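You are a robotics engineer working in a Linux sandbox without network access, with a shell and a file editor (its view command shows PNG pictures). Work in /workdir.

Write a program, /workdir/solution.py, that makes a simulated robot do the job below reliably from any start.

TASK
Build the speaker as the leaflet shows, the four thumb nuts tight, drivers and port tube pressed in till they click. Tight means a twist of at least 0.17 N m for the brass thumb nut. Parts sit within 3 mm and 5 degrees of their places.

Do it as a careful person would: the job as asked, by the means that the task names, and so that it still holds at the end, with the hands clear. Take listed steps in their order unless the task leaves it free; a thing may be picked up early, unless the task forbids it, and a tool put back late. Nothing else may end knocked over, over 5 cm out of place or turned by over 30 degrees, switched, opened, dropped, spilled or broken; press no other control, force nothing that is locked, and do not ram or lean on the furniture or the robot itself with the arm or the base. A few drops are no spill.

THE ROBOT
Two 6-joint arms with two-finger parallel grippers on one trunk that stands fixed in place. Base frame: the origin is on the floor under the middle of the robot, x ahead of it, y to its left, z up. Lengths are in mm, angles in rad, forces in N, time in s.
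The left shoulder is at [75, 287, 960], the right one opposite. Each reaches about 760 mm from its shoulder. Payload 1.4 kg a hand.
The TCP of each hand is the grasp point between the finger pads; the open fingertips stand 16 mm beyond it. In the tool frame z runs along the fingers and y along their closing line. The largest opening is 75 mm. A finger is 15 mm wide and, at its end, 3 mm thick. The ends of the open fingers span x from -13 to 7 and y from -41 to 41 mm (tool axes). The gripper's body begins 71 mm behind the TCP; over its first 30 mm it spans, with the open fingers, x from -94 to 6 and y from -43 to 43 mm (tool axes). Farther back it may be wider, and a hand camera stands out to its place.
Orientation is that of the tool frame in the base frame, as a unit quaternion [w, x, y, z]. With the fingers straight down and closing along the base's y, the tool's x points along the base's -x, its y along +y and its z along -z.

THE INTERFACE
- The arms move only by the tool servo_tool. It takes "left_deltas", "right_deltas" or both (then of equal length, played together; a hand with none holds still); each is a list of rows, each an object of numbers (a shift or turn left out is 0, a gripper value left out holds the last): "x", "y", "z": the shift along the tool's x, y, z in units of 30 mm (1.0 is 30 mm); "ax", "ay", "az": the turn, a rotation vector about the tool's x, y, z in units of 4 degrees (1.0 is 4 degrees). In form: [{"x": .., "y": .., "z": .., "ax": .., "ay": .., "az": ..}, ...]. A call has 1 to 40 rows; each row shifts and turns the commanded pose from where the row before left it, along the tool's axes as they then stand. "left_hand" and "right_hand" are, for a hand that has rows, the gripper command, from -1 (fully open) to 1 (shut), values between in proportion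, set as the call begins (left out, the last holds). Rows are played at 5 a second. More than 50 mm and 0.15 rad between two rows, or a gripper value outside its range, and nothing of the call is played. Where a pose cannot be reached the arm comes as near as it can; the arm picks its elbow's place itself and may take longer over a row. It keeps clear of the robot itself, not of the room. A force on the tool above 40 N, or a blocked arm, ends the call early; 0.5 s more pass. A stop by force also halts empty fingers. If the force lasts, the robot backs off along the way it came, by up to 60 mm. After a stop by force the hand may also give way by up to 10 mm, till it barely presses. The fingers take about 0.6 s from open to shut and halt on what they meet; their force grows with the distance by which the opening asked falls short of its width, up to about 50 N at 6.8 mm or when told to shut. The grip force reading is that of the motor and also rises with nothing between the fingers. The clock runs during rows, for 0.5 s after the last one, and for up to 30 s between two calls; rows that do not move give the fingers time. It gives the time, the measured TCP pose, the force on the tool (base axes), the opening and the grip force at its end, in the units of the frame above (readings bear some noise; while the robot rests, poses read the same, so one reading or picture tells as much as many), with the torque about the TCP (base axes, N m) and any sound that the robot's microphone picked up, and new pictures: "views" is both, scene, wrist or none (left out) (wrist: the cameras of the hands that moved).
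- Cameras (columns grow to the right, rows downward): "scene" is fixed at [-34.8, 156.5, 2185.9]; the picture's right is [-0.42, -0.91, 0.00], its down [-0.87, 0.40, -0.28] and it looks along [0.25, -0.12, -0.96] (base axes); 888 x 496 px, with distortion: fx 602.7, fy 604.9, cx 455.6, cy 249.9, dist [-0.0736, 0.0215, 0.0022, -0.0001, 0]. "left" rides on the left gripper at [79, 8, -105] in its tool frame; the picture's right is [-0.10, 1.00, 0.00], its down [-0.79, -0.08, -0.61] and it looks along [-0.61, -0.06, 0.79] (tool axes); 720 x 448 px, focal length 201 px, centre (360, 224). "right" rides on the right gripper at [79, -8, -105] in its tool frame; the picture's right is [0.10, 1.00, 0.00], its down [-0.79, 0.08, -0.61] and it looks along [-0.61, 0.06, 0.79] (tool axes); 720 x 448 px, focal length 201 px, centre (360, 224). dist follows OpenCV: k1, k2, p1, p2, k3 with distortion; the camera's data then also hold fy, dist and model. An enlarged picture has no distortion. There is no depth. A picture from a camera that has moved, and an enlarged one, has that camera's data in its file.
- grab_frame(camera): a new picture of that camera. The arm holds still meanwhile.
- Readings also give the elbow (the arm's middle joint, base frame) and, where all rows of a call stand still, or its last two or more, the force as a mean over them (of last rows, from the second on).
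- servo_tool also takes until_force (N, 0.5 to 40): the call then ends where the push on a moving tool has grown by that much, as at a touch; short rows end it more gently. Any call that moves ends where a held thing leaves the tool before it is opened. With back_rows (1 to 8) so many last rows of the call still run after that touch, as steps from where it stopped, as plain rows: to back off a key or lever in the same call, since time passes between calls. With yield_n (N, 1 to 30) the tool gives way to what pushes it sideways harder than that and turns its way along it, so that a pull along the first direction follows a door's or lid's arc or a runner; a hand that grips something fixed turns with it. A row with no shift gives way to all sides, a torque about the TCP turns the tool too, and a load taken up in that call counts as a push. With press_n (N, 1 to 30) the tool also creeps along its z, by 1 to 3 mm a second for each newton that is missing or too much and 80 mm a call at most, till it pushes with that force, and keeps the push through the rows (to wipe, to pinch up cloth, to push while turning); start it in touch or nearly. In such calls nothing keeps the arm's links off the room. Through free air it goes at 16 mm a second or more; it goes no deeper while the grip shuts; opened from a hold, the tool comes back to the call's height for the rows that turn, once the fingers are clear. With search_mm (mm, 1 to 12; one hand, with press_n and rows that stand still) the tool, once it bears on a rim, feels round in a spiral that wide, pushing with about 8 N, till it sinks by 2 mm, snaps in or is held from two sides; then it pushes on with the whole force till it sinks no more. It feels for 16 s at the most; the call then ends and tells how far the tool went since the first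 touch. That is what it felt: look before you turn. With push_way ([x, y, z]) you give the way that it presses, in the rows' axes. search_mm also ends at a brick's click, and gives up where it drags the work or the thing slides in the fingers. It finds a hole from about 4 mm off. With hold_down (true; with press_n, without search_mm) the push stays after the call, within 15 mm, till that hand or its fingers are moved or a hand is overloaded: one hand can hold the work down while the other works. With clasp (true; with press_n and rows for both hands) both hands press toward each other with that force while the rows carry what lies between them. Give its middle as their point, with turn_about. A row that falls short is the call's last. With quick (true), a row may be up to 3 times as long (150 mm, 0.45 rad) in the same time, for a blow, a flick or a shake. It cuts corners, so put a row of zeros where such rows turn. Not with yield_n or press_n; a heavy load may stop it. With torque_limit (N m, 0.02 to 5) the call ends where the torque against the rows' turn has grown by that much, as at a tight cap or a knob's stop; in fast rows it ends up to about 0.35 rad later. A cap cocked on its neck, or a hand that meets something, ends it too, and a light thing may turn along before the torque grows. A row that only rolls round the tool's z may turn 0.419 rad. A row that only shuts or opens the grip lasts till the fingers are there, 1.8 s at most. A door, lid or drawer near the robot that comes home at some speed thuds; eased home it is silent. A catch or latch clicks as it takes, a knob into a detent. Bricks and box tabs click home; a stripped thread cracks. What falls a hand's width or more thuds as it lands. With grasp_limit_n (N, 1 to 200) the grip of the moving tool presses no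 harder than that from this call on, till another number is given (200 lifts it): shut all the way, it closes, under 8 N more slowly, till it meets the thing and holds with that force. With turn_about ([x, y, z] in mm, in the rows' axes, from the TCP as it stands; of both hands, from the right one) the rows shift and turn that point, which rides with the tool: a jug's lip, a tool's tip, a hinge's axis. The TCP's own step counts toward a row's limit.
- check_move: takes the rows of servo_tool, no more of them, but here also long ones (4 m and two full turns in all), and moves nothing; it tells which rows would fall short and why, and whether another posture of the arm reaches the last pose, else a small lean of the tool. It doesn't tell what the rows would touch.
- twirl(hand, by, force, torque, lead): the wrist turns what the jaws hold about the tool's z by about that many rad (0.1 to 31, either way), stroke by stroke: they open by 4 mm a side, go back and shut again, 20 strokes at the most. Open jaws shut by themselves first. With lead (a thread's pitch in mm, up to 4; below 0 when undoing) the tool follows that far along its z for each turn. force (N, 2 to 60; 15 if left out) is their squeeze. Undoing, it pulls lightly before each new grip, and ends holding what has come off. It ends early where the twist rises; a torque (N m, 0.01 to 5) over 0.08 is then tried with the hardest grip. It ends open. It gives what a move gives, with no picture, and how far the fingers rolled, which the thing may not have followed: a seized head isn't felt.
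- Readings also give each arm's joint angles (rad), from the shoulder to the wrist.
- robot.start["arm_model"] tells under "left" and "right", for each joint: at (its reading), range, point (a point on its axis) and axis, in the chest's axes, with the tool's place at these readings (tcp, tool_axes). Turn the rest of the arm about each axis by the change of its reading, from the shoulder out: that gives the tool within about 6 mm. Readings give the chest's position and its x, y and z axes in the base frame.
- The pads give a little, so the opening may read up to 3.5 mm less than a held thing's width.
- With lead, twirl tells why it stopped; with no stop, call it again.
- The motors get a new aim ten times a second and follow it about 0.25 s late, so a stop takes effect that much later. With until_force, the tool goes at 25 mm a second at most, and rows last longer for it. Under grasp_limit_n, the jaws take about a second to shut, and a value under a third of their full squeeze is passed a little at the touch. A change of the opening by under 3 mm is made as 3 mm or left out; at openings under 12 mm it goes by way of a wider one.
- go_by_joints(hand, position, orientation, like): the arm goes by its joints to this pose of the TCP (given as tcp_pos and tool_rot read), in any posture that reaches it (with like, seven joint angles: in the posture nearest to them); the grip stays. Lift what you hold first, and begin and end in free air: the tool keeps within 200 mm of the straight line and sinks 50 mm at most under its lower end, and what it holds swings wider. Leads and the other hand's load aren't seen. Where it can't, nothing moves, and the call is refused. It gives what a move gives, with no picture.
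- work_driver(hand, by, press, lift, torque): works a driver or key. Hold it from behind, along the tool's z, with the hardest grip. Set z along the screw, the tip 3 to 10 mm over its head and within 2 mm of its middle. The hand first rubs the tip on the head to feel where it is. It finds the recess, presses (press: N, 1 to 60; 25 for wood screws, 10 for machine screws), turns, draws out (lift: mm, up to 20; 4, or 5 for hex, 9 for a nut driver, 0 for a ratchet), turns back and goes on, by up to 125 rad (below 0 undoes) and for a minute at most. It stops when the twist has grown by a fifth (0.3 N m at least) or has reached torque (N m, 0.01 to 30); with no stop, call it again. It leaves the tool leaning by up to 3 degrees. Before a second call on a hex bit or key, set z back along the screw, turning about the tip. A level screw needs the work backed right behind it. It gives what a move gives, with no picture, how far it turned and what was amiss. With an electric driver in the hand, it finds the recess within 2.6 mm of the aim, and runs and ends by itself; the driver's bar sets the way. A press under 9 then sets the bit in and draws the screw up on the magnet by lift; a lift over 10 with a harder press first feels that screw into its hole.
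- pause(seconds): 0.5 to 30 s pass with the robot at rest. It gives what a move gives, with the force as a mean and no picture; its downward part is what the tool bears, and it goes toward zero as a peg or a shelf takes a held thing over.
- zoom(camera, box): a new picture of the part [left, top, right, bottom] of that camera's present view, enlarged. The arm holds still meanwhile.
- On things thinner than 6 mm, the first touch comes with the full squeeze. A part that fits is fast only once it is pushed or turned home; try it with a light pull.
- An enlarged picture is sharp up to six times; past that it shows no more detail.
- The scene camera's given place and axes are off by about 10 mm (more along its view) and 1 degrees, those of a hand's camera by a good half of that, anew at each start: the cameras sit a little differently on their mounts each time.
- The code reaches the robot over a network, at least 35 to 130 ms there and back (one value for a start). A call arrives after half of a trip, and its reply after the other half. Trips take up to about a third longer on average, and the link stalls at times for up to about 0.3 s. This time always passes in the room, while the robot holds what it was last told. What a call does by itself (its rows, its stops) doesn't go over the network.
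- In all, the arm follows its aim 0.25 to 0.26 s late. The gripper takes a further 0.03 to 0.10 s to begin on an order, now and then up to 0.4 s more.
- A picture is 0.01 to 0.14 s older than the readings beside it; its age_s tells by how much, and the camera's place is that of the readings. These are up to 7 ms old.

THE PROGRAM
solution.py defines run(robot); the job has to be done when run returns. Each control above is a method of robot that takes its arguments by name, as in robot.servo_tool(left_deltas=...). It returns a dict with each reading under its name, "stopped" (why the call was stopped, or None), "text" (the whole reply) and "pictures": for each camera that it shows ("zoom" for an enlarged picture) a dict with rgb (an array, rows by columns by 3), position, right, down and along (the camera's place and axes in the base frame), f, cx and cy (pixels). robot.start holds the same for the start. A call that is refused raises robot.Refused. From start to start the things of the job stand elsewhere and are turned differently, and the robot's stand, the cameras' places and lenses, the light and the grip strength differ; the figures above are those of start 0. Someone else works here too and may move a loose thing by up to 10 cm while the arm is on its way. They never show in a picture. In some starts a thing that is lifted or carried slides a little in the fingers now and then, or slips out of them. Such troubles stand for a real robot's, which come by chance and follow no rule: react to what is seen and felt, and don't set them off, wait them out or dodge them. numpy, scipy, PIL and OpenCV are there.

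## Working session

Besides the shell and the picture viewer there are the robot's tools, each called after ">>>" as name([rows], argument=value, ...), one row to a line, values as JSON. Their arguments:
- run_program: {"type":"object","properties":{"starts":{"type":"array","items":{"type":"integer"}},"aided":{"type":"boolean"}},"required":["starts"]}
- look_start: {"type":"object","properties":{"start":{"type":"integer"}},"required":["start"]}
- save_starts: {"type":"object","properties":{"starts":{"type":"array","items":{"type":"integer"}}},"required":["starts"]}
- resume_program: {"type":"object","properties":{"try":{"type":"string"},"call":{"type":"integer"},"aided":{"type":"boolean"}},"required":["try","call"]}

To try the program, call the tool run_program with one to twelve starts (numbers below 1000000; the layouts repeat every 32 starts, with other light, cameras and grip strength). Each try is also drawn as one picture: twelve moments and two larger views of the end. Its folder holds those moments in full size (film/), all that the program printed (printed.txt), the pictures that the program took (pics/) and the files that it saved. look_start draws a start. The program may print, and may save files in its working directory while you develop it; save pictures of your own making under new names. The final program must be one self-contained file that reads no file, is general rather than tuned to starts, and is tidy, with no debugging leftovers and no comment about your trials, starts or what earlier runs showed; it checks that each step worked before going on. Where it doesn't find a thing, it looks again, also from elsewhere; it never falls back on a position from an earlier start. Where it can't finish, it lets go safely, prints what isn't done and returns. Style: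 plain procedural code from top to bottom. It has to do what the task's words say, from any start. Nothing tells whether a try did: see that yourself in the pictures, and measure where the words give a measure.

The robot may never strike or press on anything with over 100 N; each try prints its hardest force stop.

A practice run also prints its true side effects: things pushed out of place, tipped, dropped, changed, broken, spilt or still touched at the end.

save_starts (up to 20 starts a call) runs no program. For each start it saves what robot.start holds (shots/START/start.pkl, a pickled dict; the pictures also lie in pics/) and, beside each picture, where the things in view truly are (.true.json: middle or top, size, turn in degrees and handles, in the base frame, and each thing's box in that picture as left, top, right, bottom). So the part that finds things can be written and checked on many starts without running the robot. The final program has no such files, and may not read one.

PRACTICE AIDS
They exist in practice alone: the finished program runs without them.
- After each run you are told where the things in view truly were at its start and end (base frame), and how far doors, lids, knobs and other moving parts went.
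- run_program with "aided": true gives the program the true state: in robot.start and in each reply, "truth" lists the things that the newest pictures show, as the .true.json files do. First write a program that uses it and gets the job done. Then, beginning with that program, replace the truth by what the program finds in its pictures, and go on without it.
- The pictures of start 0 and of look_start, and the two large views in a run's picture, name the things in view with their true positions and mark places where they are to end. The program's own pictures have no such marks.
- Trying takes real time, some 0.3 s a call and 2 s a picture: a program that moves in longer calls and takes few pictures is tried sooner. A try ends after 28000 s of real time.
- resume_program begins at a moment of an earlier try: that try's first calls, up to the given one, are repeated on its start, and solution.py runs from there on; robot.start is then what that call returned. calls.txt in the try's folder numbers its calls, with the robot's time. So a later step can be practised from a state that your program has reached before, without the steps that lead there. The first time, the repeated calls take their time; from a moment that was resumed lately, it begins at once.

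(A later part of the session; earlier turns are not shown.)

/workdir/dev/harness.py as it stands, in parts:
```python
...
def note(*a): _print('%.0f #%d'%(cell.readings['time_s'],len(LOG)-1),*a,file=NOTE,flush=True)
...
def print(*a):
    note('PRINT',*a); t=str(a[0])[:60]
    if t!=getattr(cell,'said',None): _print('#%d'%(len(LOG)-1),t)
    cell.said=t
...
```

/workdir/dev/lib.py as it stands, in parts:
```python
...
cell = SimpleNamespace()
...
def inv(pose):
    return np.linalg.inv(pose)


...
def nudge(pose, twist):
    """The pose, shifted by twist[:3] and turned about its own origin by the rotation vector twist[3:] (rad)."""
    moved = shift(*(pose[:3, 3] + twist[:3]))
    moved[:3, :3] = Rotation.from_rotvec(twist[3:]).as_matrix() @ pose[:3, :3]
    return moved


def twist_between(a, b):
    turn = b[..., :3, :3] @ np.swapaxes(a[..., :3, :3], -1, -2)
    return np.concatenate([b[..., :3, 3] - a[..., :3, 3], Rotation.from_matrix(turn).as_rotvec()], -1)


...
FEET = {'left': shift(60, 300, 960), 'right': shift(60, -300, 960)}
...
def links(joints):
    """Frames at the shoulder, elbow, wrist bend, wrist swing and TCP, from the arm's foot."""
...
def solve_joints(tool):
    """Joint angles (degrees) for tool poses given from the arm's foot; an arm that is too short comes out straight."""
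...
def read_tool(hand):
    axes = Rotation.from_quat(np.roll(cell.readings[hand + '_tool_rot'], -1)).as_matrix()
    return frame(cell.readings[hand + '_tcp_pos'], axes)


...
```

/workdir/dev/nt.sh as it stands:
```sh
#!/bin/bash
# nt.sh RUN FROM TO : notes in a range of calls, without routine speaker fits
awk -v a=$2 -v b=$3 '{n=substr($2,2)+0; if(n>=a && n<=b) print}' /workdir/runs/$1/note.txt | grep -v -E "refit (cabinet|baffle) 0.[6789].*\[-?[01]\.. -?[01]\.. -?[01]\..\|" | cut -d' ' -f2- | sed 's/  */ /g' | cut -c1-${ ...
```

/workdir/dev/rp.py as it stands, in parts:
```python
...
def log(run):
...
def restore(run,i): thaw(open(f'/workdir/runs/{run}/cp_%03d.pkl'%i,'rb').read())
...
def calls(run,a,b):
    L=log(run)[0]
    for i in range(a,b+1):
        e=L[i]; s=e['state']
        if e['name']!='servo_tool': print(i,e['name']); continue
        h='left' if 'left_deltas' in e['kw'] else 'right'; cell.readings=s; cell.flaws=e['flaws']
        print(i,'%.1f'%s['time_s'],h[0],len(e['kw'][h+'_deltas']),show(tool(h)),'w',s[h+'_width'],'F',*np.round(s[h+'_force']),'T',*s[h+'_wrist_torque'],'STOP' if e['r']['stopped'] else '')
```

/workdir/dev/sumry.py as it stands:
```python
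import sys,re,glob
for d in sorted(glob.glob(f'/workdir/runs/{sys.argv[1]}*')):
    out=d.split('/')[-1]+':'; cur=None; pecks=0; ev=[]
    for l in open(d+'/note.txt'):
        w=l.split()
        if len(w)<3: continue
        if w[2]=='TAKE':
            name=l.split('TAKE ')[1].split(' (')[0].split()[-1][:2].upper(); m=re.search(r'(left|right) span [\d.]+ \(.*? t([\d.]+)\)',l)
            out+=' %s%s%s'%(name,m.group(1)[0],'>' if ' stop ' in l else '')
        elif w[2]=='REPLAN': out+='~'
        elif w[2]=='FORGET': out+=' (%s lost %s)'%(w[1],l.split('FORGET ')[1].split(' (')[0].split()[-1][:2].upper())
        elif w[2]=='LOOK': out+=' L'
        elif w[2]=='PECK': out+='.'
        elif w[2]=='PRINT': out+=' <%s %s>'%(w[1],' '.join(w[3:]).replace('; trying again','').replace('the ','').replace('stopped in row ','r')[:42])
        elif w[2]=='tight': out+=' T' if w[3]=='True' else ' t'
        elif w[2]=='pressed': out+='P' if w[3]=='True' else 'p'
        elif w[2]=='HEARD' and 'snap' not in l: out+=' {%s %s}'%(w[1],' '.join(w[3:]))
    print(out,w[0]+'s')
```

>>> run_program(starts=[34,35,36,38,39,41,42,43,44,45,47,48])

```text
start 34: the program ran to its end; ended at 1728 s after 777 calls; force stops 2, the hardest at 40 N; side effects: none; picture: runs/031_start34/film.png
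truly, at the start (base frame, mm): speaker cabinet middle [430.0, 79.0, 794.0], turned 173.0 degrees; crossover middle [399.0, 278.0, 765.0], turned 77.0 degrees; window brace middle [416.0, 478.0, 782.0], turned -93.0 degrees; damping pad middle [328.0, 494.0, 768.0], turned 135.0 degrees; damping pad middle [324.0, 376.0, 768.0], turned 171.0 degrees; speaker baffle middle [530.0, 388.0, 768.0], turned -93.0 degrees; woofer middle [521.0, -181.0, 768.0], turned -175.0 degrees; woofer middle [320.0, -379.0, 768.0], turned -130.0 degrees; tweeter middle [472.0, -67.0, 753.0], turned -76.0 degrees; port tube middle [521.0, -327.0, 765.0], turned 30.0 degrees; brass thumb nut middle [376.0, -181.0, 755.0], turned 179.0 degrees; brass thumb nut middle [437.0, -177.0, 755.0], turned -31.0 degrees; brass thumb nut middle [369.0, -304.0, 755.0], turned -99.0 degrees; brass thumb nut middle [561.0, -272.0, 755.0], turned 135.0 degrees; cabinet parts board middle [442.0, 392.0, 753.0], turned -93.0 degrees; driver parts board middle [444.0, -285.0, 746.0], turned -95.0 degrees
truly, at the end (base frame, mm): speaker cabinet middle [373.0, 94.0, 794.0], turned -120.0 degrees; crossover middle [392.0, 126.0, 769.0], turned -120.0 degrees; window brace middle [370.0, 88.0, 789.0], turned 150.0 degrees; damping pad middle [344.0, 45.0, 775.0], turned 60.0 degrees; damping pad middle [417.0, 169.0, 775.0], turned 60.0 degrees; speaker baffle middle [369.0, 88.0, 831.0], turned -120.0 degrees; woofer middle [411.0, 159.0, 826.0], turned 36.0 degrees; woofer middle [353.0, 61.0, 826.0], turned 96.0 degrees; tweeter middle [382.0, 110.0, 834.0], turned 94.0 degrees; port tube middle [522.0, -329.0, 765.0], turned -22.0 degrees; brass thumb nut middle [340.0, -40.0, 844.0], turned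 83.0 degrees; brass thumb nut middle [397.0, 214.0, 844.0], turned -167.0 degrees; brass thumb nut middle [271.0, 0.0, 844.0], turned -53.0 degrees; brass thumb nut middle [466.0, 174.0, 844.0], turned -24.0 degrees; cabinet parts board middle [442.0, 392.0, 753.0], turned -93.0 degrees
#735 stopped in row 2 (right hand): the force on the tool passed 
#745 stopped in row 3 (right hand): the force on the tool passed 
#774 Giving up: it did not work in 16 attempts
#777 Not done: tweeter, port tube
t 1728 real 1908 from 19:30

start 35: the program did not end by itself; ended at 73 s after 30 calls; force stops 0; side effects: none; picture: runs/031_start35/film.png
truly, at the start (base frame, mm): speaker cabinet middle [411.0, 36.0, 794.0], turned 30.0 degrees; crossover middle [431.0, 254.0, 762.0], turned 18.0 degrees; window brace middle [415.0, 429.0, 782.0], turned -90.0 degrees; damping pad middle [336.0, 420.0, 768.0], turned 112.0 degrees; damping pad middle [349.0, 327.0, 768.0], turned -27.0 degrees; speaker baffle middle [533.0, 344.0, 768.0], turned -90.0 degrees; woofer middle [312.0, -216.0, 768.0], turned 1.0 degrees; woofer middle [316.0, -394.0, 768.0], turned 1.0 degrees; tweeter middle [543.0, -280.0, 761.0], turned -161.0 degrees; port tube middle [461.0, -339.0, 765.0], turned -43.0 degrees; brass thumb nut middle [473.0, -199.0, 755.0], turned 163.0 degrees; brass thumb nut middle [424.0, -145.0, 747.0], turned -53.0 degrees; brass thumb nut middle [360.0, -322.0, 755.0], turned 179.0 degrees; brass thumb nut middle [610.0, -331.0, 750.0], turned -149.0 degrees; driver parts board middle [440.0, -324.0, 746.0], turned -92.0 degrees; cabinet parts board middle [445.0, 344.0, 753.0], turned -90.0 degrees
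truly, at the end (base frame, mm): speaker cabinet middle [411.0, 36.0, 794.0], turned 30.0 degrees; crossover middle [431.0, 254.0, 762.0], turned 18.0 degrees; window brace middle [415.0, 429.0, 782.0], turned -90.0 degrees; damping pad middle [336.0, 420.0, 768.0], turned 112.0 degrees; damping pad middle [349.0, 327.0, 768.0], turned -27.0 degrees; speaker baffle middle [533.0, 344.0, 768.0], turned -90.0 degrees; woofer middle [312.0, -216.0, 768.0], turned 1.0 degrees; woofer middle [316.0, -394.0, 768.0], turned 1.0 degrees; tweeter middle [543.0, -280.0, 761.0], turned -161.0 degrees; port tube middle [461.0, -339.0, 765.0], turned -43.0 degrees; brass thumb nut middle [473.0, -199.0, 755.0], turned 163.0 degrees; brass thumb nut middle [424.0, -145.0, 747.0], turned -53.0 degrees; brass thumb nut middle [360.0, -322.0, 755.0], turned 179.0 degrees; brass thumb nut middle [610.0, -331.0, 750.0], turned -149.0 degrees; driver parts board middle [440.0, -324.0, 746.0], turned -92.0 degrees; cabinet parts board middle [445.0, 344.0, 753.0], turned -90.0 degrees

start 36: the program ran to its end; ended at 1549 s after 694 calls; force stops 0; side effects: none; picture: runs/031_start36/film.png
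truly, at the start (base frame, mm): speaker cabinet middle [375.0, 25.0, 794.0], turned 177.0 degrees; crossover middle [338.0, 306.0, 770.0], turned -91.0 degrees; window brace middle [339.0, 426.0, 782.0], turned -91.0 degrees; damping pad middle [257.0, 382.0, 768.0], turned -49.0 degrees; damping pad middle [264.0, 265.0, 768.0], turned 164.0 degrees; speaker baffle middle [456.0, 340.0, 768.0], turned -91.0 degrees; woofer middle [523.0, -246.0, 768.0], turned -45.0 degrees; woofer middle [371.0, -343.0, 768.0], turned 145.0 degrees; tweeter middle [393.0, -202.0, 761.0], turned 170.0 degrees; port tube middle [475.0, -360.0, 765.0], turned -180.0 degrees; brass thumb nut middle [269.0, -127.0, 747.0], turned -96.0 degrees; brass thumb nut middle [331.0, -222.0, 755.0], turned 37.0 degrees; brass thumb nut middle [286.0, -435.0, 755.0], turned 60.0 degrees; brass thumb nut middle [385.0, -420.0, 755.0], turned 102.0 degrees; cabinet parts board middle [368.0, 341.0, 753.0], turned -91.0 degrees; driver parts board middle [404.0, -316.0, 746.0], turned -90.0 degrees
truly, at the end (base frame, mm): speaker cabinet middle [356.0, 1.0, 794.0], turned -92.0 degrees; crossover middle [357.0, 38.0, 769.0], turned -92.0 degrees; window brace middle [355.0, -5.0, 789.0], turned 179.0 degrees; damping pad middle [355.0, -58.0, 775.0], turned -92.0 degrees; damping pad middle [357.0, 87.0, 775.0], turned -92.0 degrees; speaker baffle middle [356.0, -7.0, 831.0], turned -92.0 degrees; woofer middle [358.0, 76.0, 826.0], turned 148.0 degrees; woofer middle [355.0, -38.0, 826.0], turned -137.0 degrees; tweeter middle [356.0, 19.0, 833.0], turned 177.0 degrees; port tube middle [353.0, -99.0, 819.0], turned -119.0 degrees; brass thumb nut middle [319.0, 118.0, 844.0], turned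 -85.0 degrees; brass thumb nut middle [392.0, -132.0, 844.0], turned 63.0 degrees; brass thumb nut middle [399.0, 116.0, 844.0], turned 162.0 degrees; brass thumb nut middle [312.0, -130.0, 844.0], turned 39.0 degrees; cabinet parts board middle [368.0, 341.0, 753.0], turned -91.0 degrees; driver parts board middle [404.0, -316.0, 746.0], turned -90.0 degrees
#82 the damping pad is off its place; trying again
#694 The speaker is built.
t 1548 real 1715 from 19:31

start 38: the program ran to its end; ended at 1466 s after 635 calls; force stops 0; side effects: none; picture: runs/031_start38/film.png
truly, at the start (base frame, mm): speaker cabinet middle [492.0, 19.0, 794.0], turned -91.0 degrees; crossover middle [420.0, 221.0, 764.0], turned -88.0 degrees; window brace middle [402.0, 412.0, 782.0], turned -90.0 degrees; damping pad middle [322.0, 361.0, 768.0], turned -44.0 degrees; damping pad middle [328.0, 297.0, 768.0], turned -90.0 degrees; speaker baffle middle [521.0, 328.0, 768.0], turned -90.0 degrees; woofer middle [629.0, -257.0, 760.0], turned -117.0 degrees; woofer middle [428.0, -316.0, 768.0], turned 98.0 degrees; tweeter middle [380.0, -229.0, 761.0], turned -46.0 degrees; port tube middle [574.0, -438.0, 767.0], turned -96.0 degrees; brass thumb nut middle [602.0, -159.0, 751.0], turned -83.0 degrees; brass thumb nut middle [348.0, -118.0, 747.0], turned -32.0 degrees; brass thumb nut middle [302.0, -325.0, 755.0], turned 150.0 degrees; brass thumb nut middle [498.0, -314.0, 755.0], turned 118.0 degrees; driver parts board middle [447.0, -329.0, 746.0], turned -86.0 degrees; cabinet parts board middle [433.0, 327.0, 753.0], turned -90.0 degrees
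truly, at the end (base frame, mm): speaker cabinet middle [395.0, 15.0, 794.0], turned -74.0 degrees; crossover middle [385.0, 51.0, 769.0], turned -74.0 degrees; window brace middle [398.0, 10.0, 789.0], turned -163.0 degrees; damping pad middle [411.0, -39.0, 775.0], turned -74.0 degrees; damping pad middle [371.0, 98.0, 775.0], turned -74.0 degrees; speaker baffle middle [398.0, 8.0, 831.0], turned -73.0 degrees; woofer middle [407.0, -22.0, 826.0], turned -73.0 degrees; woofer middle [374.0, 87.0, 826.0], turned 105.0 degrees; tweeter middle [390.0, 32.0, 833.0], turned 3.0 degrees; port tube middle [424.0, -81.0, 819.0], turned 167.0 degrees; brass thumb nut middle [471.0, -100.0, 844.0], turned -23.0 degrees; brass thumb nut middle [394.0, -122.0, 844.0], turned 179.0 degrees; cabinet parts board middle [433.0, 327.0, 753.0], turned -90.0 degrees; driver parts board middle [447.0, -329.0, 746.0], turned -86.0 degrees
#572 stopped in row 6 (right hand): the held thing left the tool;
#635 The speaker is built.
t 1466 real 1597 from 19:30

start 39: the program ran to its end; ended at 1485 s after 740 calls; force stops 0; side effects: none; picture: runs/031_start39/film.png
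truly, at the start (base frame, mm): speaker cabinet middle [508.0, -43.0, 794.0], turned -92.0 degrees; crossover middle [423.0, 239.0, 770.0], turned 3.0 degrees; window brace middle [406.0, 361.0, 782.0], turned -91.0 degrees; damping pad middle [326.0, 337.0, 768.0], turned -1.0 degrees; damping pad middle [324.0, 217.0, 768.0], turned -1.0 degrees; speaker baffle middle [523.0, 275.0, 768.0], turned -91.0 degrees; woofer middle [559.0, -290.0, 768.0], turned 147.0 degrees; woofer middle [474.0, -394.0, 768.0], turned -26.0 degrees; tweeter middle [440.0, -262.0, 761.0], turned -176.0 degrees; port tube middle [567.0, -462.0, 765.0], turned -161.0 degrees; brass thumb nut middle [414.0, -180.0, 747.0], turned -150.0 degrees; brass thumb nut middle [326.0, -200.0, 747.0], turned -141.0 degrees; brass thumb nut middle [378.0, -420.0, 755.0], turned 2.0 degrees; brass thumb nut middle [354.0, -478.0, 755.0], turned -137.0 degrees; driver parts board middle [445.0, -362.0, 746.0], turned -90.0 degrees; cabinet parts board middle [435.0, 276.0, 753.0], turned -91.0 degrees
truly, at the end (base frame, mm): speaker cabinet middle [332.0, -3.0, 794.0], turned -89.0 degrees; crossover middle [331.0, 33.0, 769.0], turned -89.0 degrees; window brace middle [332.0, -9.0, 789.0], turned 2.0 degrees; damping pad middle [334.0, -62.0, 775.0], turned -89.0 degrees; damping pad middle [328.0, 84.0, 775.0], turned 91.0 degrees; speaker baffle middle [333.0, -12.0, 831.0], turned -89.0 degrees; woofer middle [331.0, 71.0, 826.0], turned -3.0 degrees; woofer middle [333.0, -43.0, 826.0], turned 16.0 degrees; tweeter middle [332.0, 14.0, 833.0], turned -38.0 degrees; port tube middle [335.0, -104.0, 819.0], turned -42.0 degrees; brass thumb nut middle [375.0, -134.0, 844.0], turned -143.0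 degrees; brass thumb nut middle [290.0, 112.0, 844.0], turned -125.0 degrees; brass thumb nut middle [295.0, -136.0, 844.0], turned 75.0 degrees; brass thumb nut middle [370.0, 114.0, 844.0], turned -143.0 degrees; driver parts board middle [445.0, -362.0, 746.0], turned -90.0 degrees; cabinet parts board middle [435.0, 276.0, 753.0], turned -91.0 degrees
#235 the window brace does not go in; trying again
#740 The speaker is built.
t 1485 real 1622 from 19:30

start 41: the program ran to its end; ended at 1536 s after 812 calls; force stops 1, the hardest at 40 N; side effects: none; picture: runs/031_start41/film.png
truly, at the start (base frame, mm): speaker cabinet middle [454.0, -93.0, 794.0], turned -92.0 degrees; crossover middle [416.0, 167.0, 767.0], turned -144.0 degrees; window brace middle [417.0, 322.0, 782.0], turned -93.0 degrees; damping pad middle [344.0, 323.0, 768.0], turned 100.0 degrees; damping pad middle [330.0, 181.0, 768.0], turned -3.0 degrees; speaker baffle middle [530.0, 231.0, 768.0], turned -93.0 degrees; woofer middle [425.0, -302.0, 768.0], turned -74.0 degrees; woofer middle [426.0, -528.0, 768.0], turned 134.0 degrees; tweeter middle [585.0, -210.0, 753.0], turned -178.0 degrees; port tube middle [491.0, -404.0, 765.0], turned -90.0 degrees; brass thumb nut middle [281.0, -218.0, 747.0], turned -44.0 degrees; brass thumb nut middle [626.0, -367.0, 747.0], turned 73.0 degrees; brass thumb nut middle [529.0, -445.0, 755.0], turned -158.0 degrees; brass thumb nut middle [568.0, -389.0, 755.0], turned 166.0 degrees; cabinet parts board middle [442.0, 235.0, 753.0], turned -93.0 degrees; driver parts board middle [445.0, -412.0, 746.0], turned -90.0 degrees
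truly, at the end (base frame, mm): speaker cabinet middle [338.0, -56.0, 794.0], turned -75.0 degrees; crossover middle [328.0, -21.0, 769.0], turned -75.0 degrees; window brace middle [339.0, -62.0, 789.0], turned -165.0 degrees; damping pad middle [353.0, -113.0, 775.0], turned -76.0 degrees; damping pad middle [317.0, 26.0, 775.0], turned -75.0 degrees; speaker baffle middle [340.0, -65.0, 831.0], turned -75.0 degrees; woofer middle [319.0, 16.0, 826.0], turned -88.0 degrees; woofer middle [348.0, -95.0, 826.0], turned -126.0 degrees; tweeter middle [338.0, -39.0, 850.0], turned 60.0 degrees; port tube middle [489.0, -404.0, 765.0], turned -142.0 degrees; brass thumb nut middle [411.0, -173.0, 844.0], turned 132.0 degrees; brass thumb nut middle [347.0, 66.0, 844.0], turned 79.0 degrees; brass thumb nut middle [333.0, -194.0, 844.0], turned -176.0 degrees; brass thumb nut middle [269.0, 46.0, 844.0], turned -117.0 degrees; driver parts board middle [445.0, -412.0, 746.0], turned -90.0 degrees; cabinet parts board middle [442.0, 235.0, 753.0], turned -93.0 degrees
#321 the thumb nut does not go in; trying again
#618 stopped in row 6 (right hand): the held thing left the tool;
#716 stopped in row 3 (right hand): the force on the tool passed 
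#809 Giving up: it did not work in 16 attempts
#812 Not done: tweeter, port tube
t 1536 real 1755 from 19:30

start 42: the program ran to its end; ended at 1523 s after 709 calls; force stops 0; side effects: none; picture: runs/031_start42/film.png
truly, at the start (base frame, mm): speaker cabinet middle [385.0, -101.0, 794.0], turned 13.0 degrees; crossover middle [347.0, 180.0, 768.0], turned 49.0 degrees; window brace middle [353.0, 275.0, 782.0], turned -89.0 degrees; damping pad middle [262.0, 209.0, 768.0], turned 84.0 degrees; damping pad middle [264.0, 86.0, 768.0], turned 91.0 degrees; speaker baffle middle [473.0, 192.0, 768.0], turned -89.0 degrees; woofer middle [508.0, -352.0, 768.0], turned 10.0 degrees; woofer middle [410.0, -504.0, 768.0], turned 152.0 degrees; tweeter middle [290.0, -317.0, 761.0], turned -132.0 degrees; port tube middle [287.0, -395.0, 765.0], turned -150.0 degrees; brass thumb nut middle [547.0, -233.0, 747.0], turned -151.0 degrees; brass thumb nut middle [338.0, -233.0, 747.0], turned 132.0 degrees; brass thumb nut middle [287.0, -535.0, 755.0], turned -17.0 degrees; brass thumb nut middle [407.0, -412.0, 755.0], turned 166.0 degrees; driver parts board middle [395.0, -412.0, 746.0], turned -90.0 degrees; cabinet parts board middle [385.0, 190.0, 753.0], turned -89.0 degrees
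truly, at the end (base frame, mm): speaker cabinet middle [397.0, -99.0, 794.0], turned -75.0 degrees; crossover middle [387.0, -64.0, 769.0], turned -75.0 degrees; window brace middle [398.0, -105.0, 789.0], turned 16.0 degrees; damping pad middle [411.0, -155.0, 775.0], turned -75.0 degrees; damping pad middle [373.0, -17.0, 775.0], turned 105.0 degrees; speaker baffle middle [398.0, -106.0, 831.0], turned -75.0 degrees; woofer middle [377.0, -26.0, 826.0], turned 115.0 degrees; woofer middle [406.0, -136.0, 826.0], turned -95.0 degrees; tweeter middle [392.0, -81.0, 833.0], turned 76.0 degrees; port tube middle [422.0, -195.0, 819.0], turned -136.0 degrees; brass thumb nut middle [469.0, -216.0, 844.0], turned 166.0 degrees; brass thumb nut middle [328.0, 3.0, 844.0], turned -106.0 degrees; brass thumb nut middle [405.0, 23.0, 844.0], turned 118.0 degrees; brass thumb nut middle [392.0, -237.0, 844.0], turned -136.0 degrees; driver parts board middle [395.0, -412.0, 746.0], turned -90.0 degrees; blue plug middle [502.0, 444.0, 747.0], turned -90.0 degrees
#709 The speaker is built.
t 1523 real 1625 from 19:30

start 43: the program ran to its end; ended at 1500 s after 690 calls; force stops 3, the hardest at 40 N; side effects: none; picture: runs/031_start43/film.png
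truly, at the start (base frame, mm): speaker cabinet middle [507.0, 21.0, 794.0], turned 160.0 degrees; crossover middle [518.0, 280.0, 770.0], turned 157.0 degrees; window brace middle [511.0, 409.0, 782.0], turned -91.0 degrees; damping pad middle [434.0, 371.0, 768.0], turned -15.0 degrees; damping pad middle [428.0, 296.0, 768.0], turned -144.0 degrees; speaker baffle middle [627.0, 321.0, 768.0], turned -91.0 degrees; woofer middle [635.0, -182.0, 768.0], turned -90.0 degrees; woofer middle [578.0, -363.0, 768.0], turned 76.0 degrees; tweeter middle [478.0, -152.0, 761.0], turned 172.0 degrees; port tube middle [430.0, -344.0, 765.0], turned 49.0 degrees; brass thumb nut middle [473.0, -221.0, 755.0], turned -38.0 degrees; brass thumb nut middle [415.0, -209.0, 755.0], turned 155.0 degrees; brass thumb nut middle [376.0, -410.0, 747.0], turned 77.0 degrees; brass thumb nut middle [655.0, -371.0, 755.0], turned -55.0 degrees; driver parts board middle [545.0, -262.0, 746.0], turned -90.0 degrees; cabinet parts board middle [539.0, 323.0, 753.0], turned -91.0 degrees
truly, at the end (base frame, mm): speaker cabinet middle [416.0, 37.0, 794.0], turned -90.0 degrees; crossover middle [416.0, 74.0, 769.0], turned -90.0 degrees; window brace middle [417.0, 31.0, 789.0], turned -180.0 degrees; damping pad middle [416.0, -20.0, 775.0], turned -91.0 degrees; damping pad middle [416.0, 125.0, 775.0], turned 90.0 degrees; speaker baffle middle [416.0, 30.0, 831.0], turned -90.0 degrees; woofer middle [416.0, 113.0, 827.0], turned 9.0 degrees; woofer middle [578.0, -363.0, 768.0], turned 76.0 degrees; tweeter middle [478.0, -152.0, 761.0], turned 172.0 degrees; port tube middle [445.0, -355.0, 765.0], turned -32.0 degrees; brass thumb nut middle [375.0, 153.0, 844.0], turned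 -90.0 degrees; brass thumb nut middle [456.0, -94.0, 844.0], turned 111.0 degrees; brass thumb nut middle [376.0, -95.0, 844.0], turned -77.0 degrees; brass thumb nut middle [455.0, 154.0, 844.0], turned -12.0 degrees
#506 stopped in row 3 (right hand): the force on the tool passed 
#687 Giving up: it did not work in 16 attempts
#690 Not done: woofer, woofer, tweeter, port tube
t 1499 real 1882 from 19:31

start 44: the program ran to its end; ended at 614 s after 324 calls; force stops 0; side effects: none; picture: runs/031_start44/film.png
truly, at the start (base frame, mm): speaker cabinet middle [453.0, 32.0, 794.0], turned -7.0 degrees; crossover middle [381.0, 251.0, 762.0], turned -179.0 degrees; window brace middle [387.0, 416.0, 782.0], turned -89.0 degrees; damping pad middle [306.0, 344.0, 768.0], turned -96.0 degrees; damping pad middle [299.0, 261.0, 768.0], turned -44.0 degrees; speaker baffle middle [506.0, 332.0, 768.0], turned -89.0 degrees; woofer middle [568.0, -282.0, 768.0], turned 28.0 degrees; woofer middle [493.0, -379.0, 768.0], turned -177.0 degrees; tweeter middle [373.0, -131.0, 753.0], turned -153.0 degrees; port tube middle [457.0, -441.0, 765.0], turned 53.0 degrees; brass thumb nut middle [511.0, -102.0, 747.0], turned 171.0 degrees; brass thumb nut middle [443.0, -244.0, 755.0], turned 160.0 degrees; brass thumb nut middle [287.0, -344.0, 755.0], turned -178.0 degrees; brass thumb nut middle [455.0, -305.0, 755.0], turned 59.0 degrees; cabinet parts board middle [418.0, 331.0, 753.0], turned -89.0 degrees; driver parts board middle [433.0, -321.0, 746.0], turned -88.0 degrees
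truly, at the end (base frame, mm): speaker cabinet middle [386.0, 23.0, 794.0], turned -61.0 degrees; crossover middle [367.0, 55.0, 769.0], turned -61.0 degrees; window brace middle [389.0, 17.0, 789.0], turned -151.0 degrees; damping pad middle [414.0, -29.0, 775.0], turned 119.0 degrees; damping pad middle [344.0, 98.0, 775.0], turned -61.0 degrees; speaker baffle middle [390.0, 15.0, 831.0], turned -61.0 degrees; woofer middle [568.0, -282.0, 768.0], turned 28.0 degrees; woofer middle [493.0, -379.0, 768.0], turned -177.0 degrees; tweeter middle [373.0, -131.0, 753.0], turned -153.0 degrees; port tube middle [457.0, -441.0, 765.0], turned 53.0 degrees; brass thumb nut middle [470.0, -127.0, 747.0], turned 50.0 degrees; brass thumb nut middle [486.0, -73.0, 850.0], turned -87.0 degrees; brass thumb nut middle [416.0, -112.0, 850.0], turned 111.0 degrees; brass thumb nut middle [294.0, 104.0, 850.0], turned -22.0 degrees; cabinet parts board middle [418.0, 331.0, 753.0], turned -89.0 degrees; driver parts board middle [433.0, -321.0, 746.0], turned -88.0 degrees
#69 the damping pad was missed; trying again
#181 stopped in row 7 (right hand): the held thing left the tool;
#276 no way was found to bring a thumb nut to its place; trying a
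#321 Giving up: it did not work in 16 attempts
#324 Not done: thumb nut, thumb nut, thumb nut, thumb nut, woofer
t 613 real 693 from 19:30

start 45: the program ran to its end; ended at 1536 s after 720 calls; force stops 0; side effects: none; picture: runs/031_start45/film.png
truly, at the start (base frame, mm): speaker cabinet middle [510.0, 67.0, 794.0], turned -81.0 degrees; crossover middle [352.0, 218.0, 761.0], turned -14.0 degrees; window brace middle [415.0, 467.0, 782.0], turned -90.0 degrees; damping pad middle [320.0, 476.0, 768.0], turned 86.0 degrees; damping pad middle [346.0, 343.0, 768.0], turned -171.0 degrees; speaker baffle middle [533.0, 382.0, 768.0], turned -90.0 degrees; woofer middle [568.0, -214.0, 768.0], turned 163.0 degrees; woofer middle [386.0, -362.0, 768.0], turned 157.0 degrees; tweeter middle [369.0, -215.0, 761.0], turned -67.0 degrees; port tube middle [553.0, -306.0, 765.0], turned -119.0 degrees; brass thumb nut middle [504.0, -141.0, 755.0], turned 157.0 degrees; brass thumb nut middle [371.0, -52.0, 747.0], turned -111.0 degrees; brass thumb nut middle [379.0, -290.0, 755.0], turned -129.0 degrees; brass thumb nut middle [305.0, -383.0, 755.0], turned -174.0 degrees; cabinet parts board middle [445.0, 382.0, 753.0], turned -90.0 degrees; driver parts board middle [430.0, -262.0, 746.0], turned -91.0 degrees
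truly, at the end (base frame, mm): speaker cabinet middle [402.0, 97.0, 794.0], turned -134.0 degrees; crossover middle [428.0, 123.0, 769.0], turned -134.0 degrees; window brace middle [397.0, 93.0, 789.0], turned 136.0 degrees; damping pad middle [361.0, 56.0, 775.0], turned 46.0 degrees; damping pad middle [461.0, 158.0, 775.0], turned -134.0 degrees; speaker baffle middle [396.0, 91.0, 831.0], turned -134.0 degrees; woofer middle [455.0, 150.0, 826.0], turned 16.0 degrees; woofer middle [375.0, 69.0, 826.0], turned 113.0 degrees; tweeter middle [415.0, 109.0, 833.0], turned -87.0 degrees; port tube middle [332.0, 25.0, 819.0], turned -102.0 degrees; brass thumb nut middle [455.0, 208.0, 844.0], turned 20.0 degrees; brass thumb nut middle [338.0, -25.0, 844.0], turned 49.0 degrees; brass thumb nut middle [281.0, 31.0, 844.0], turned -45.0 degrees; brass thumb nut middle [512.0, 152.0, 844.0], turned 177.0 degrees; cabinet parts board middle [445.0, 382.0, 753.0], turned -90.0 degrees; driver parts board middle [430.0, -262.0, 746.0], turned -91.0 degrees
#95 the damping pad is off its place; trying again
#720 The speaker is built.
t 1536 real 1567 from 19:30

start 47: the program ran to its end; ended at 1803 s after 911 calls; force stops 0; side effects: none; picture: runs/031_start47/film.png
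truly, at the start (base frame, mm): speaker cabinet middle [581.0, 53.0, 794.0], turned -89.0 degrees; crossover middle [476.0, 261.0, 765.0], turned -141.0 degrees; window brace middle [454.0, 460.0, 782.0], turned -86.0 degrees; damping pad middle [365.0, 445.0, 768.0], turned 124.0 degrees; damping pad middle [389.0, 374.0, 768.0], turned -106.0 degrees; speaker baffle middle [577.0, 383.0, 768.0], turned -86.0 degrees; woofer middle [585.0, -155.0, 768.0], turned -27.0 degrees; woofer middle [502.0, -363.0, 768.0], turned -23.0 degrees; tweeter middle [499.0, -161.0, 761.0], turned 128.0 degrees; port tube middle [604.0, -304.0, 765.0], turned 144.0 degrees; brass thumb nut middle [415.0, -224.0, 755.0], turned 103.0 degrees; brass thumb nut middle [398.0, -62.0, 747.0], turned 36.0 degrees; brass thumb nut middle [314.0, -290.0, 751.0], turned -88.0 degrees; brass thumb nut middle [325.0, -242.0, 750.0], turned -16.0 degrees; cabinet parts board middle [490.0, 377.0, 753.0], turned -86.0 degrees; driver parts board middle [495.0, -262.0, 746.0], turned -90.0 degrees
truly, at the end (base frame, mm): speaker cabinet middle [438.0, 101.0, 794.0], turned -135.0 degrees; window brace middle [434.0, 97.0, 789.0], turned 135.0 degrees; damping pad middle [399.0, 58.0, 775.0], turned 45.0 degrees; damping pad middle [498.0, 161.0, 775.0], turned 45.0 degrees; speaker baffle middle [433.0, 95.0, 831.0], turned -135.0 degrees; woofer middle [492.0, 154.0, 826.0], turned -165.0 degrees; woofer middle [412.0, 73.0, 826.0], turned 46.0 degrees; tweeter middle [452.0, 113.0, 834.0], turned 166.0 degrees; port tube middle [604.0, -304.0, 765.0], turned 144.0 degrees; brass thumb nut middle [492.0, 211.0, 844.0], turned 65.0 degrees; brass thumb nut middle [374.0, -21.0, 844.0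], turned -32.0 degrees; brass thumb nut middle [549.0, 155.0, 844.0], turned 50.0 degrees; brass thumb nut middle [317.0, 36.0, 844.0], turned -152.0 degrees; cabinet parts board middle [490.0, 377.0, 753.0], turned -86.0 degrees
#72 the damping pad has slid in the hand; trying again
#908 Giving up: it did not work in 16 attempts
#911 Not done: tweeter, port tube
t 1803 real 2004 from 19:30

start 48: the program ran to its end; ended at 1247 s after 593 calls; force stops 0; side effects: none; picture: runs/031_start48/film.png
truly, at the start (base frame, mm): speaker cabinet middle [426.0, -41.0, 794.0], turned 22.0 degrees; crossover middle [412.0, 207.0, 767.0], turned 56.0 degrees; window brace middle [393.0, 366.0, 782.0], turned -88.0 degrees; damping pad middle [314.0, 338.0, 768.0], turned 2.0 degrees; damping pad middle [329.0, 191.0, 768.0], turned 141.0 degrees; speaker baffle middle [514.0, 285.0, 768.0], turned -88.0 degrees; woofer middle [454.0, -305.0, 768.0], turned -110.0 degrees; woofer middle [427.0, -427.0, 768.0], turned 179.0 degrees; tweeter middle [332.0, -277.0, 761.0], turned -86.0 degrees; port tube middle [552.0, -374.0, 765.0], turned -46.0 degrees; brass thumb nut middle [559.0, -203.0, 747.0], turned -107.0 degrees; brass thumb nut middle [452.0, -213.0, 747.0], turned -95.0 degrees; brass thumb nut middle [484.0, -475.0, 755.0], turned 34.0 degrees; brass thumb nut middle [421.0, -369.0, 755.0], turned 72.0 degrees; cabinet parts board middle [426.0, 282.0, 753.0], turned -88.0 degrees; driver parts board middle [442.0, -372.0, 746.0], turned -91.0 degrees
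truly, at the end (base frame, mm): speaker cabinet middle [324.0, -11.0, 794.0], turned -90.0 degrees; crossover middle [324.0, 26.0, 769.0], turned -90.0 degrees; window brace middle [324.0, -17.0, 789.0], turned 180.0 degrees; damping pad middle [321.0, -68.0, 775.0], turned -90.0 degrees; damping pad middle [324.0, 75.0, 775.0], turned 90.0 degrees; speaker baffle middle [324.0, -18.0, 831.0], turned -90.0 degrees; woofer middle [324.0, 65.0, 826.0], turned -38.0 degrees; woofer middle [324.0, -49.0, 826.0], turned -79.0 degrees; tweeter middle [324.0, 8.0, 833.0], turned 49.0 degrees; port tube middle [323.0, -110.0, 819.0], turned 163.0 degrees; brass thumb nut middle [284.0, 105.0, 844.0], turned -114.0 degrees; brass thumb nut middle [363.0, -143.0, 844.0], turned 168.0 degrees; brass thumb nut middle [364.0, 105.0, 844.0], turned 147.0 degrees; brass thumb nut middle [283.0, -143.0, 844.0], turned 103.0 degrees; cabinet parts board middle [426.0, 282.0, 753.0], turned -88.0 degrees; driver parts board middle [442.0, -372.0, 746.0], turned -91.0 degrees
#593 The speaker is built.
t 1246 real 1377 from 19:30
```

```bash
cd /workdir; python3 dev/sumry.py 031 | cut -c1-700; cat runs/031_start35/printed.txt | tail; tail -5 runs/031_start35/note.txt; tail -5 runs/031_start35/calls.txt | cut -c1-200
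```

```text
031_start34: CAl CRl. PAl. PAl. BRl.. BAl. NUr. NUr> NUl................... NUr... NUr> NUl... T T T T WOr> WOl.P WOr.P TWr.pppppppppppp <#735 r2 (right hand): force on tool passed its > L <#745 r3 (right hand): force on tool passed its > Lpp <#774 Giving up: it did not work in 16 attempts> <#777 Not done: tweeter, port tube> 1728s
031_start35: 73s
031_start36: CAr CRl. PAl. <#82 damping pad is off its place> L PAl. PAl. BRl................ BAl... NUr. NUl...... NUr.... NUr..... T T T T WOr..P WOr.P TWr.P TUr> TUr> TUr......P <#694 The speaker is built.> 1549s
031_start38: CAl CRl. PAl. PAl. BRl...... BAl..... NUr~ NUl> NUr. NUr. NUr.. NUr> NUr> NUl. T T T T WOr.ppP WOr.P TWr.P TUr> <#572 r6 (right hand): held thing left tool; com> (#572 lost TU) L TUr> TUr> TUr.P <#635 The speaker is built.> 1466s
031_start39: L CAr CRl. PAl. PAl.. BRl........................ <#235 window brace does not go in> L BRl. BAl......... NUr. NUr. NUr..... NUr.. T T T T WOr...........P WOr.P TWr.P TUr> TUr> TUr.P <#740 The speaker is built.> 1485s
031_start41: CAr CRl. PAl. PAl.. BRl. BAl.... NUr........ NUr........................ <#321 thumb nut does not go in> L NUr. NUr.. NUr...... T T T T WOr.P WOr.P TWr <#618 r6 (right hand): held thing left tool; com> (#618 lost TW) L L TWr.pppppp <#716 r3 (right hand): force on tool passed its > Lppppppppp <#809 Giving up: it did not work in 16 attempts> <#812 Not done: tweeter, port tube> 1536s
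031_start42: CAr CRl. PAl.. PAl> (#86 lost PA)~ PAl> PAr. BRl......... BAl........... NUr... NUr (#268 lost NU)~ L NUr (#284 lost NU)~ L NUr. NUr..... NUr......... T T T T WOr.P WOr.P TWr.P TUr> TUr> TUr......P <#709 The speaker is built.> 1523s
031_start43: CAr CRl. PAl. PAl. BRl... BAl... NUr..... NUr.... NUr. NUr.......... T T T T WOr....p <#506 r3 (right hand): force on tool passed its > Lpp <#543 r3 (right hand): force on tool passed its > Lpppp <#606 r3 (right hand): force on tool passed its > Lpppppp <#687 Giving up: it did not work in 16 attempts> <#690 Not done: woofer, woofer, tweeter, port tu> 1500s
031_start44: CAl CRl. PAl <#69 damping pad was missed> (#69 lost PA) L PAl... PAl..... BRl. BAl.. NUr {#181 thud} <#181 r7 (right hand): held thing left tool; com> (#181 lost NU) L L NUr~ NUr..... NUr. NUr. <#276 no way was found to bring a thumb nut to i> L <#279 no way was found to bring a thumb nut to i> L <#282 no way was found to bring a thumb nut to i> L <#285 no way was found to bring a thumb nut to i> L <#288 no way was found to bring a thumb nut to i> L <#291 no way was found to bring a thumb nut to i> L <#294 no way was found to bring a thumb nut to i> L <#297 no way was found to bring a thumb nut to i> L <#300 no way was found to bring a thumb nut to i> L <#303 no way was found to
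031_start45: CAl CRl> CRl. PAl. <#95 damping pad is off its place> L PAl. PAl. BRl.................... BAl.......... NUr. NUr> NUl. NUr. NUr> NUl. T T T T WOr> WOl.P WOr.P TWr.pP TUr> TUr> TUr..P <#720 The speaker is built.> 1536s
031_start47: CAl CRl. PAl <#72 damping pad has slid in hand> L PAl............. PAl... BRl..... BAl............. NUr. NUr> NUl.. NUr. NUr> NUr> NUl. T T T T WOr> WOl.P WOr..........P TWr.pppppppppppppppp <#908 Giving up: it did not work in 16 attempts> <#911 Not done: tweeter, port tube> 1803s
031_start48: CAl CRl. PAl. PAl. BRl. BAl.......... NUr.. NUr.... NUr. NUr.............. T T T T WOr.P WOr.P TWr.P TUr> TUr.P <#593 The speaker is built.> 1247s
73 #30 FOUND thumb nut (599.7 -334.1 754.7 y2.1 t15.2)
73 #30 FOUND thumb nut (413.0 -146.4 753.1 y-0.9 t2.0)
73 #30 FOUND woofer (299.0 -217.7 787.9 y-1.9 t2.4)
73 #30 FOUND woofer (302.2 -396.2 787.4 y-8.2 t1.3)
73 #30 FOUND tweeter (531.6 -283.4 771.0 y0.0 t1.7)
26 62.6 s zoom
27 67.0 s servo_tool
28 67.1 s zoom
29 72.7 s servo_tool
30 72.8 s zoom
```

```bash
cd /workdir; ls runs/031_start35; cat runs/031_start35/printed.txt; dev/nt.sh 031_start34 575 625 150; cd dev; python3 - <<'E'
from rp import *
calls('031_start34',598,622)
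E
```

```text
calls.txt
film
film.png
note.txt
pics
printed.txt
solution.py
#585 pressed False
#585 CHECKPOINT press tweeter real 1517 cpu 44
#598 pressed False
#598 CHECKPOINT press tweeter real 1548 cpu 45
#611 pressed False
#611 CHECKPOINT press tweeter real 1576 cpu 45
#624 pressed False
#624 CHECKPOINT press tweeter real 1605 cpu 45
598 1410.8 r 11 (379.3 103.0 888.0 y-134.3 t29.2) w 33.6 F 0.0 0.0 -0.0 T -0.01 -0.08 0.01 
599 1413.8 r 10 (379.1 104.0 882.9 y-134.5 t29.8) w 33.6 F 1.0 0.0 1.0 T -0.02 0.01 0.0 
600 zoom
601 1416.8 r 9 (378.7 103.6 867.7 y-134.7 t30.2) w 33.6 F -0.0 -0.0 1.0 T -0.02 -0.01 -0.03 
602 1419.0 r 7 (384.7 112.1 864.0 y-134.6 t32.9) w 33.6 F -1.0 -0.0 6.0 T -0.11 -0.02 -0.01 
603 1420.4 r 3 (387.7 115.2 862.4 y-134.5 t34.3) w 33.4 F -2.0 -1.0 7.0 T -0.14 -0.08 -0.06 
604 1421.8 r 3 (391.0 118.4 861.8 y-134.7 t35.5) w 33.6 F -1.0 -2.0 8.0 T -0.1 -0.08 -0.07 
605 1423.2 r 3 (392.8 120.1 855.5 y-134.5 t35.9) w 33.6 F -0.0 -2.0 11.0 T 0.16 -0.03 0.09 
606 1424.7 r 3 (393.4 119.7 855.2 y-134.4 t35.9) w 33.6 F -3.0 -4.0 14.0 T 0.26 -0.04 0.08 
607 1426.1 r 3 (393.5 119.9 854.6 y-134.2 t36.1) w 33.4 F -4.0 -6.0 17.0 T 0.31 -0.08 0.1 
608 1427.5 r 3 (393.3 120.0 854.1 y-134.3 t36.5) w 33.4 F -5.0 -8.0 18.0 T 0.3 -0.01 0.12 
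609 1428.9 r 3 (393.6 120.1 853.5 y-134.3 t36.5) w 33.4 F -6.0 -11.0 21.0 T 0.27 0.02 0.19 
610 1430.3 r 3 (393.7 120.3 853.0 y-134.2 t36.5) w 33.4 F -8.0 -11.0 25.0 T 0.37 0.0 0.22 
611 1433.3 r 11 (379.5 102.1 888.0 y-134.2 t29.5) w 33.6 F 1.0 0.0 -0.0 T -0.02 -0.04 0.01 
612 1436.2 r 10 (379.0 102.6 880.5 y-134.6 t30.1) w 33.6 F 1.0 -0.0 -0.0 T 0.0 0.0 0.0 
613 zoom
614 1439.2 r 9 (379.3 104.7 870.2 y-134.2 t30.1) w 33.6 F -0.0 -0.0 0.0 T 0.0 0.05 0.01 
615 1441.5 r 7 (384.8 112.2 864.3 y-134.8 t32.6) w 33.6 F 1.0 -1.0 7.0 T -0.07 0.05 0.0 
616 1442.9 r 3 (387.9 115.4 862.5 y-135.0 t33.9) w 33.4 F -1.0 -1.0 7.0 T -0.15 -0.02 -0.01 
617 1444.4 r 3 (393.1 119.2 856.1 y-134.8 t35.7) w 33.8 F -1.0 -2.0 6.0 T 0.05 0.0 0.03 
618 1445.8 r 3 (393.5 119.1 855.5 y-134.9 t35.7) w 33.8 F -1.0 -3.0 11.0 T 0.12 -0.02 0.06 
619 1447.2 r 3 (393.4 119.4 855.1 y-134.8 t35.9) w 33.6 F -3.0 -4.0 13.0 T 0.16 -0.04 0.03 
620 1448.6 r 3 (393.5 119.6 854.6 y-134.8 t35.9) w 33.6 F -4.0 -6.0 16.0 T 0.17 0.0 0.09 
621 1450.0 r 3 (393.3 120.0 854.0 y-134.8 t35.9) w 33.6 F -6.0 -9.0 19.0 T 0.29 0.01 0.16 
622 1451.4 r 3 (393.5 120.0 853.5 y-134.8 t36.0) w 33.4 F -6.0 -11.0 24.0 T 0.36 -0.02 0.19 
```

```bash
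cd /workdir/dev; cat > stiff.py <<'E'
from rp import *
import re
rows=[]
for run in ['031_start%d'%s for s in (34,36,38,39,41,42,43,45,47,48)]:
    L=log(run)[0]
    for l in open(f'../runs/{run}/note.txt'):
        if 'CHECKPOINT press' not in l: continue
        i=int(l.split()[1][1:]); restore(run,i); aims=dict(cell.aims)
        for e in L[i+1:i+16]:
            if e['name']=='zoom': continue
            if e['name']!='servo_tool' or e['r']['stopped']: break
            h='left' if 'left_deltas' in e['kw'] else 'right'; a=aims[h]
            for r in e['kw'][h+'_deltas']:
                v=np.array([r.get(k,0) for k in ('x','y','z','ax','ay','az')]); a=nudge(a,np.r_[a[:3,:3]@v[:3]*30,a[:3,:3]@np.radians(v[3:]*4)])
            aims[h]=a; cell.readings=e['state']; rd=read_tool(h)
            qa,qr=(solve_joints(inv(FEET[h])@p) for p in (a,rd))
            F=np.array(e['state'][h+'_force']); T=np.array(e['state'][h+'_wrist_torque'])
            J=np.array([twist_between(links(qr)[-1],links(qr+0.01*np.eye(6)[j])[-1])/np.radians(0.01) for j in range(6)])
            tau=J[:,:3]@F/1000+J[:,3:]@T
            rows.append(np.r_[qa-qr,tau,F[2],int(run[9:])])
            if 'snap' in str(e['r'].get('heard')) : break
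R=np.array(rows); print(len(R))
for s in (None,34,41,43,47,48):
    M=R if s is None else R[R[:,13]==s]
    out=[]
    for j in range(6):
        A=np.c_[M[:,6+j],np.ones(len(M))]; c=np.linalg.lstsq(A,M[:,j],rcond=None)[0]; out.append('%.2f%+.2f(%.2f)'%(*c,np.std(A@c-M[:,j])))
    print(s,*out)
E
python3 stiff.py
```

```text
981
None -0.19-0.00(0.25) -0.67-0.34(0.61) -0.57+0.82(1.12) -2.77-2.05(1.99) -3.09+0.13(0.50) -3.00+0.00(0.27)
34 -0.02+0.08(0.21) -0.63+0.07(0.46) -0.73-0.30(0.48) -2.34-0.89(1.54) -0.27+0.14(0.42) -1.53+0.01(0.26)
41 -0.01-0.03(0.16) -0.63-0.18(0.45) -0.71-0.16(0.38) -4.91-1.89(1.96) -0.48-0.00(0.22) -0.44-0.11(0.20)
43 -0.00+0.02(0.15) -0.76-0.55(0.57) -0.55+1.23(0.81) -1.00-0.44(1.21) -0.77+0.44(0.36) -0.14-0.07(0.17)
47 -0.09-0.25(0.13) -0.72-0.86(0.65) -0.31+2.67(1.17) -1.19-1.80(1.52) -0.18+0.11(0.22) -0.60+0.12(0.18)
48 -0.39+0.06(0.14) -0.49+0.11(0.29) -0.64+0.09(0.22) -1.69-2.65(2.11) -2.75-0.42(0.28) 0.84+0.18(0.18)
```

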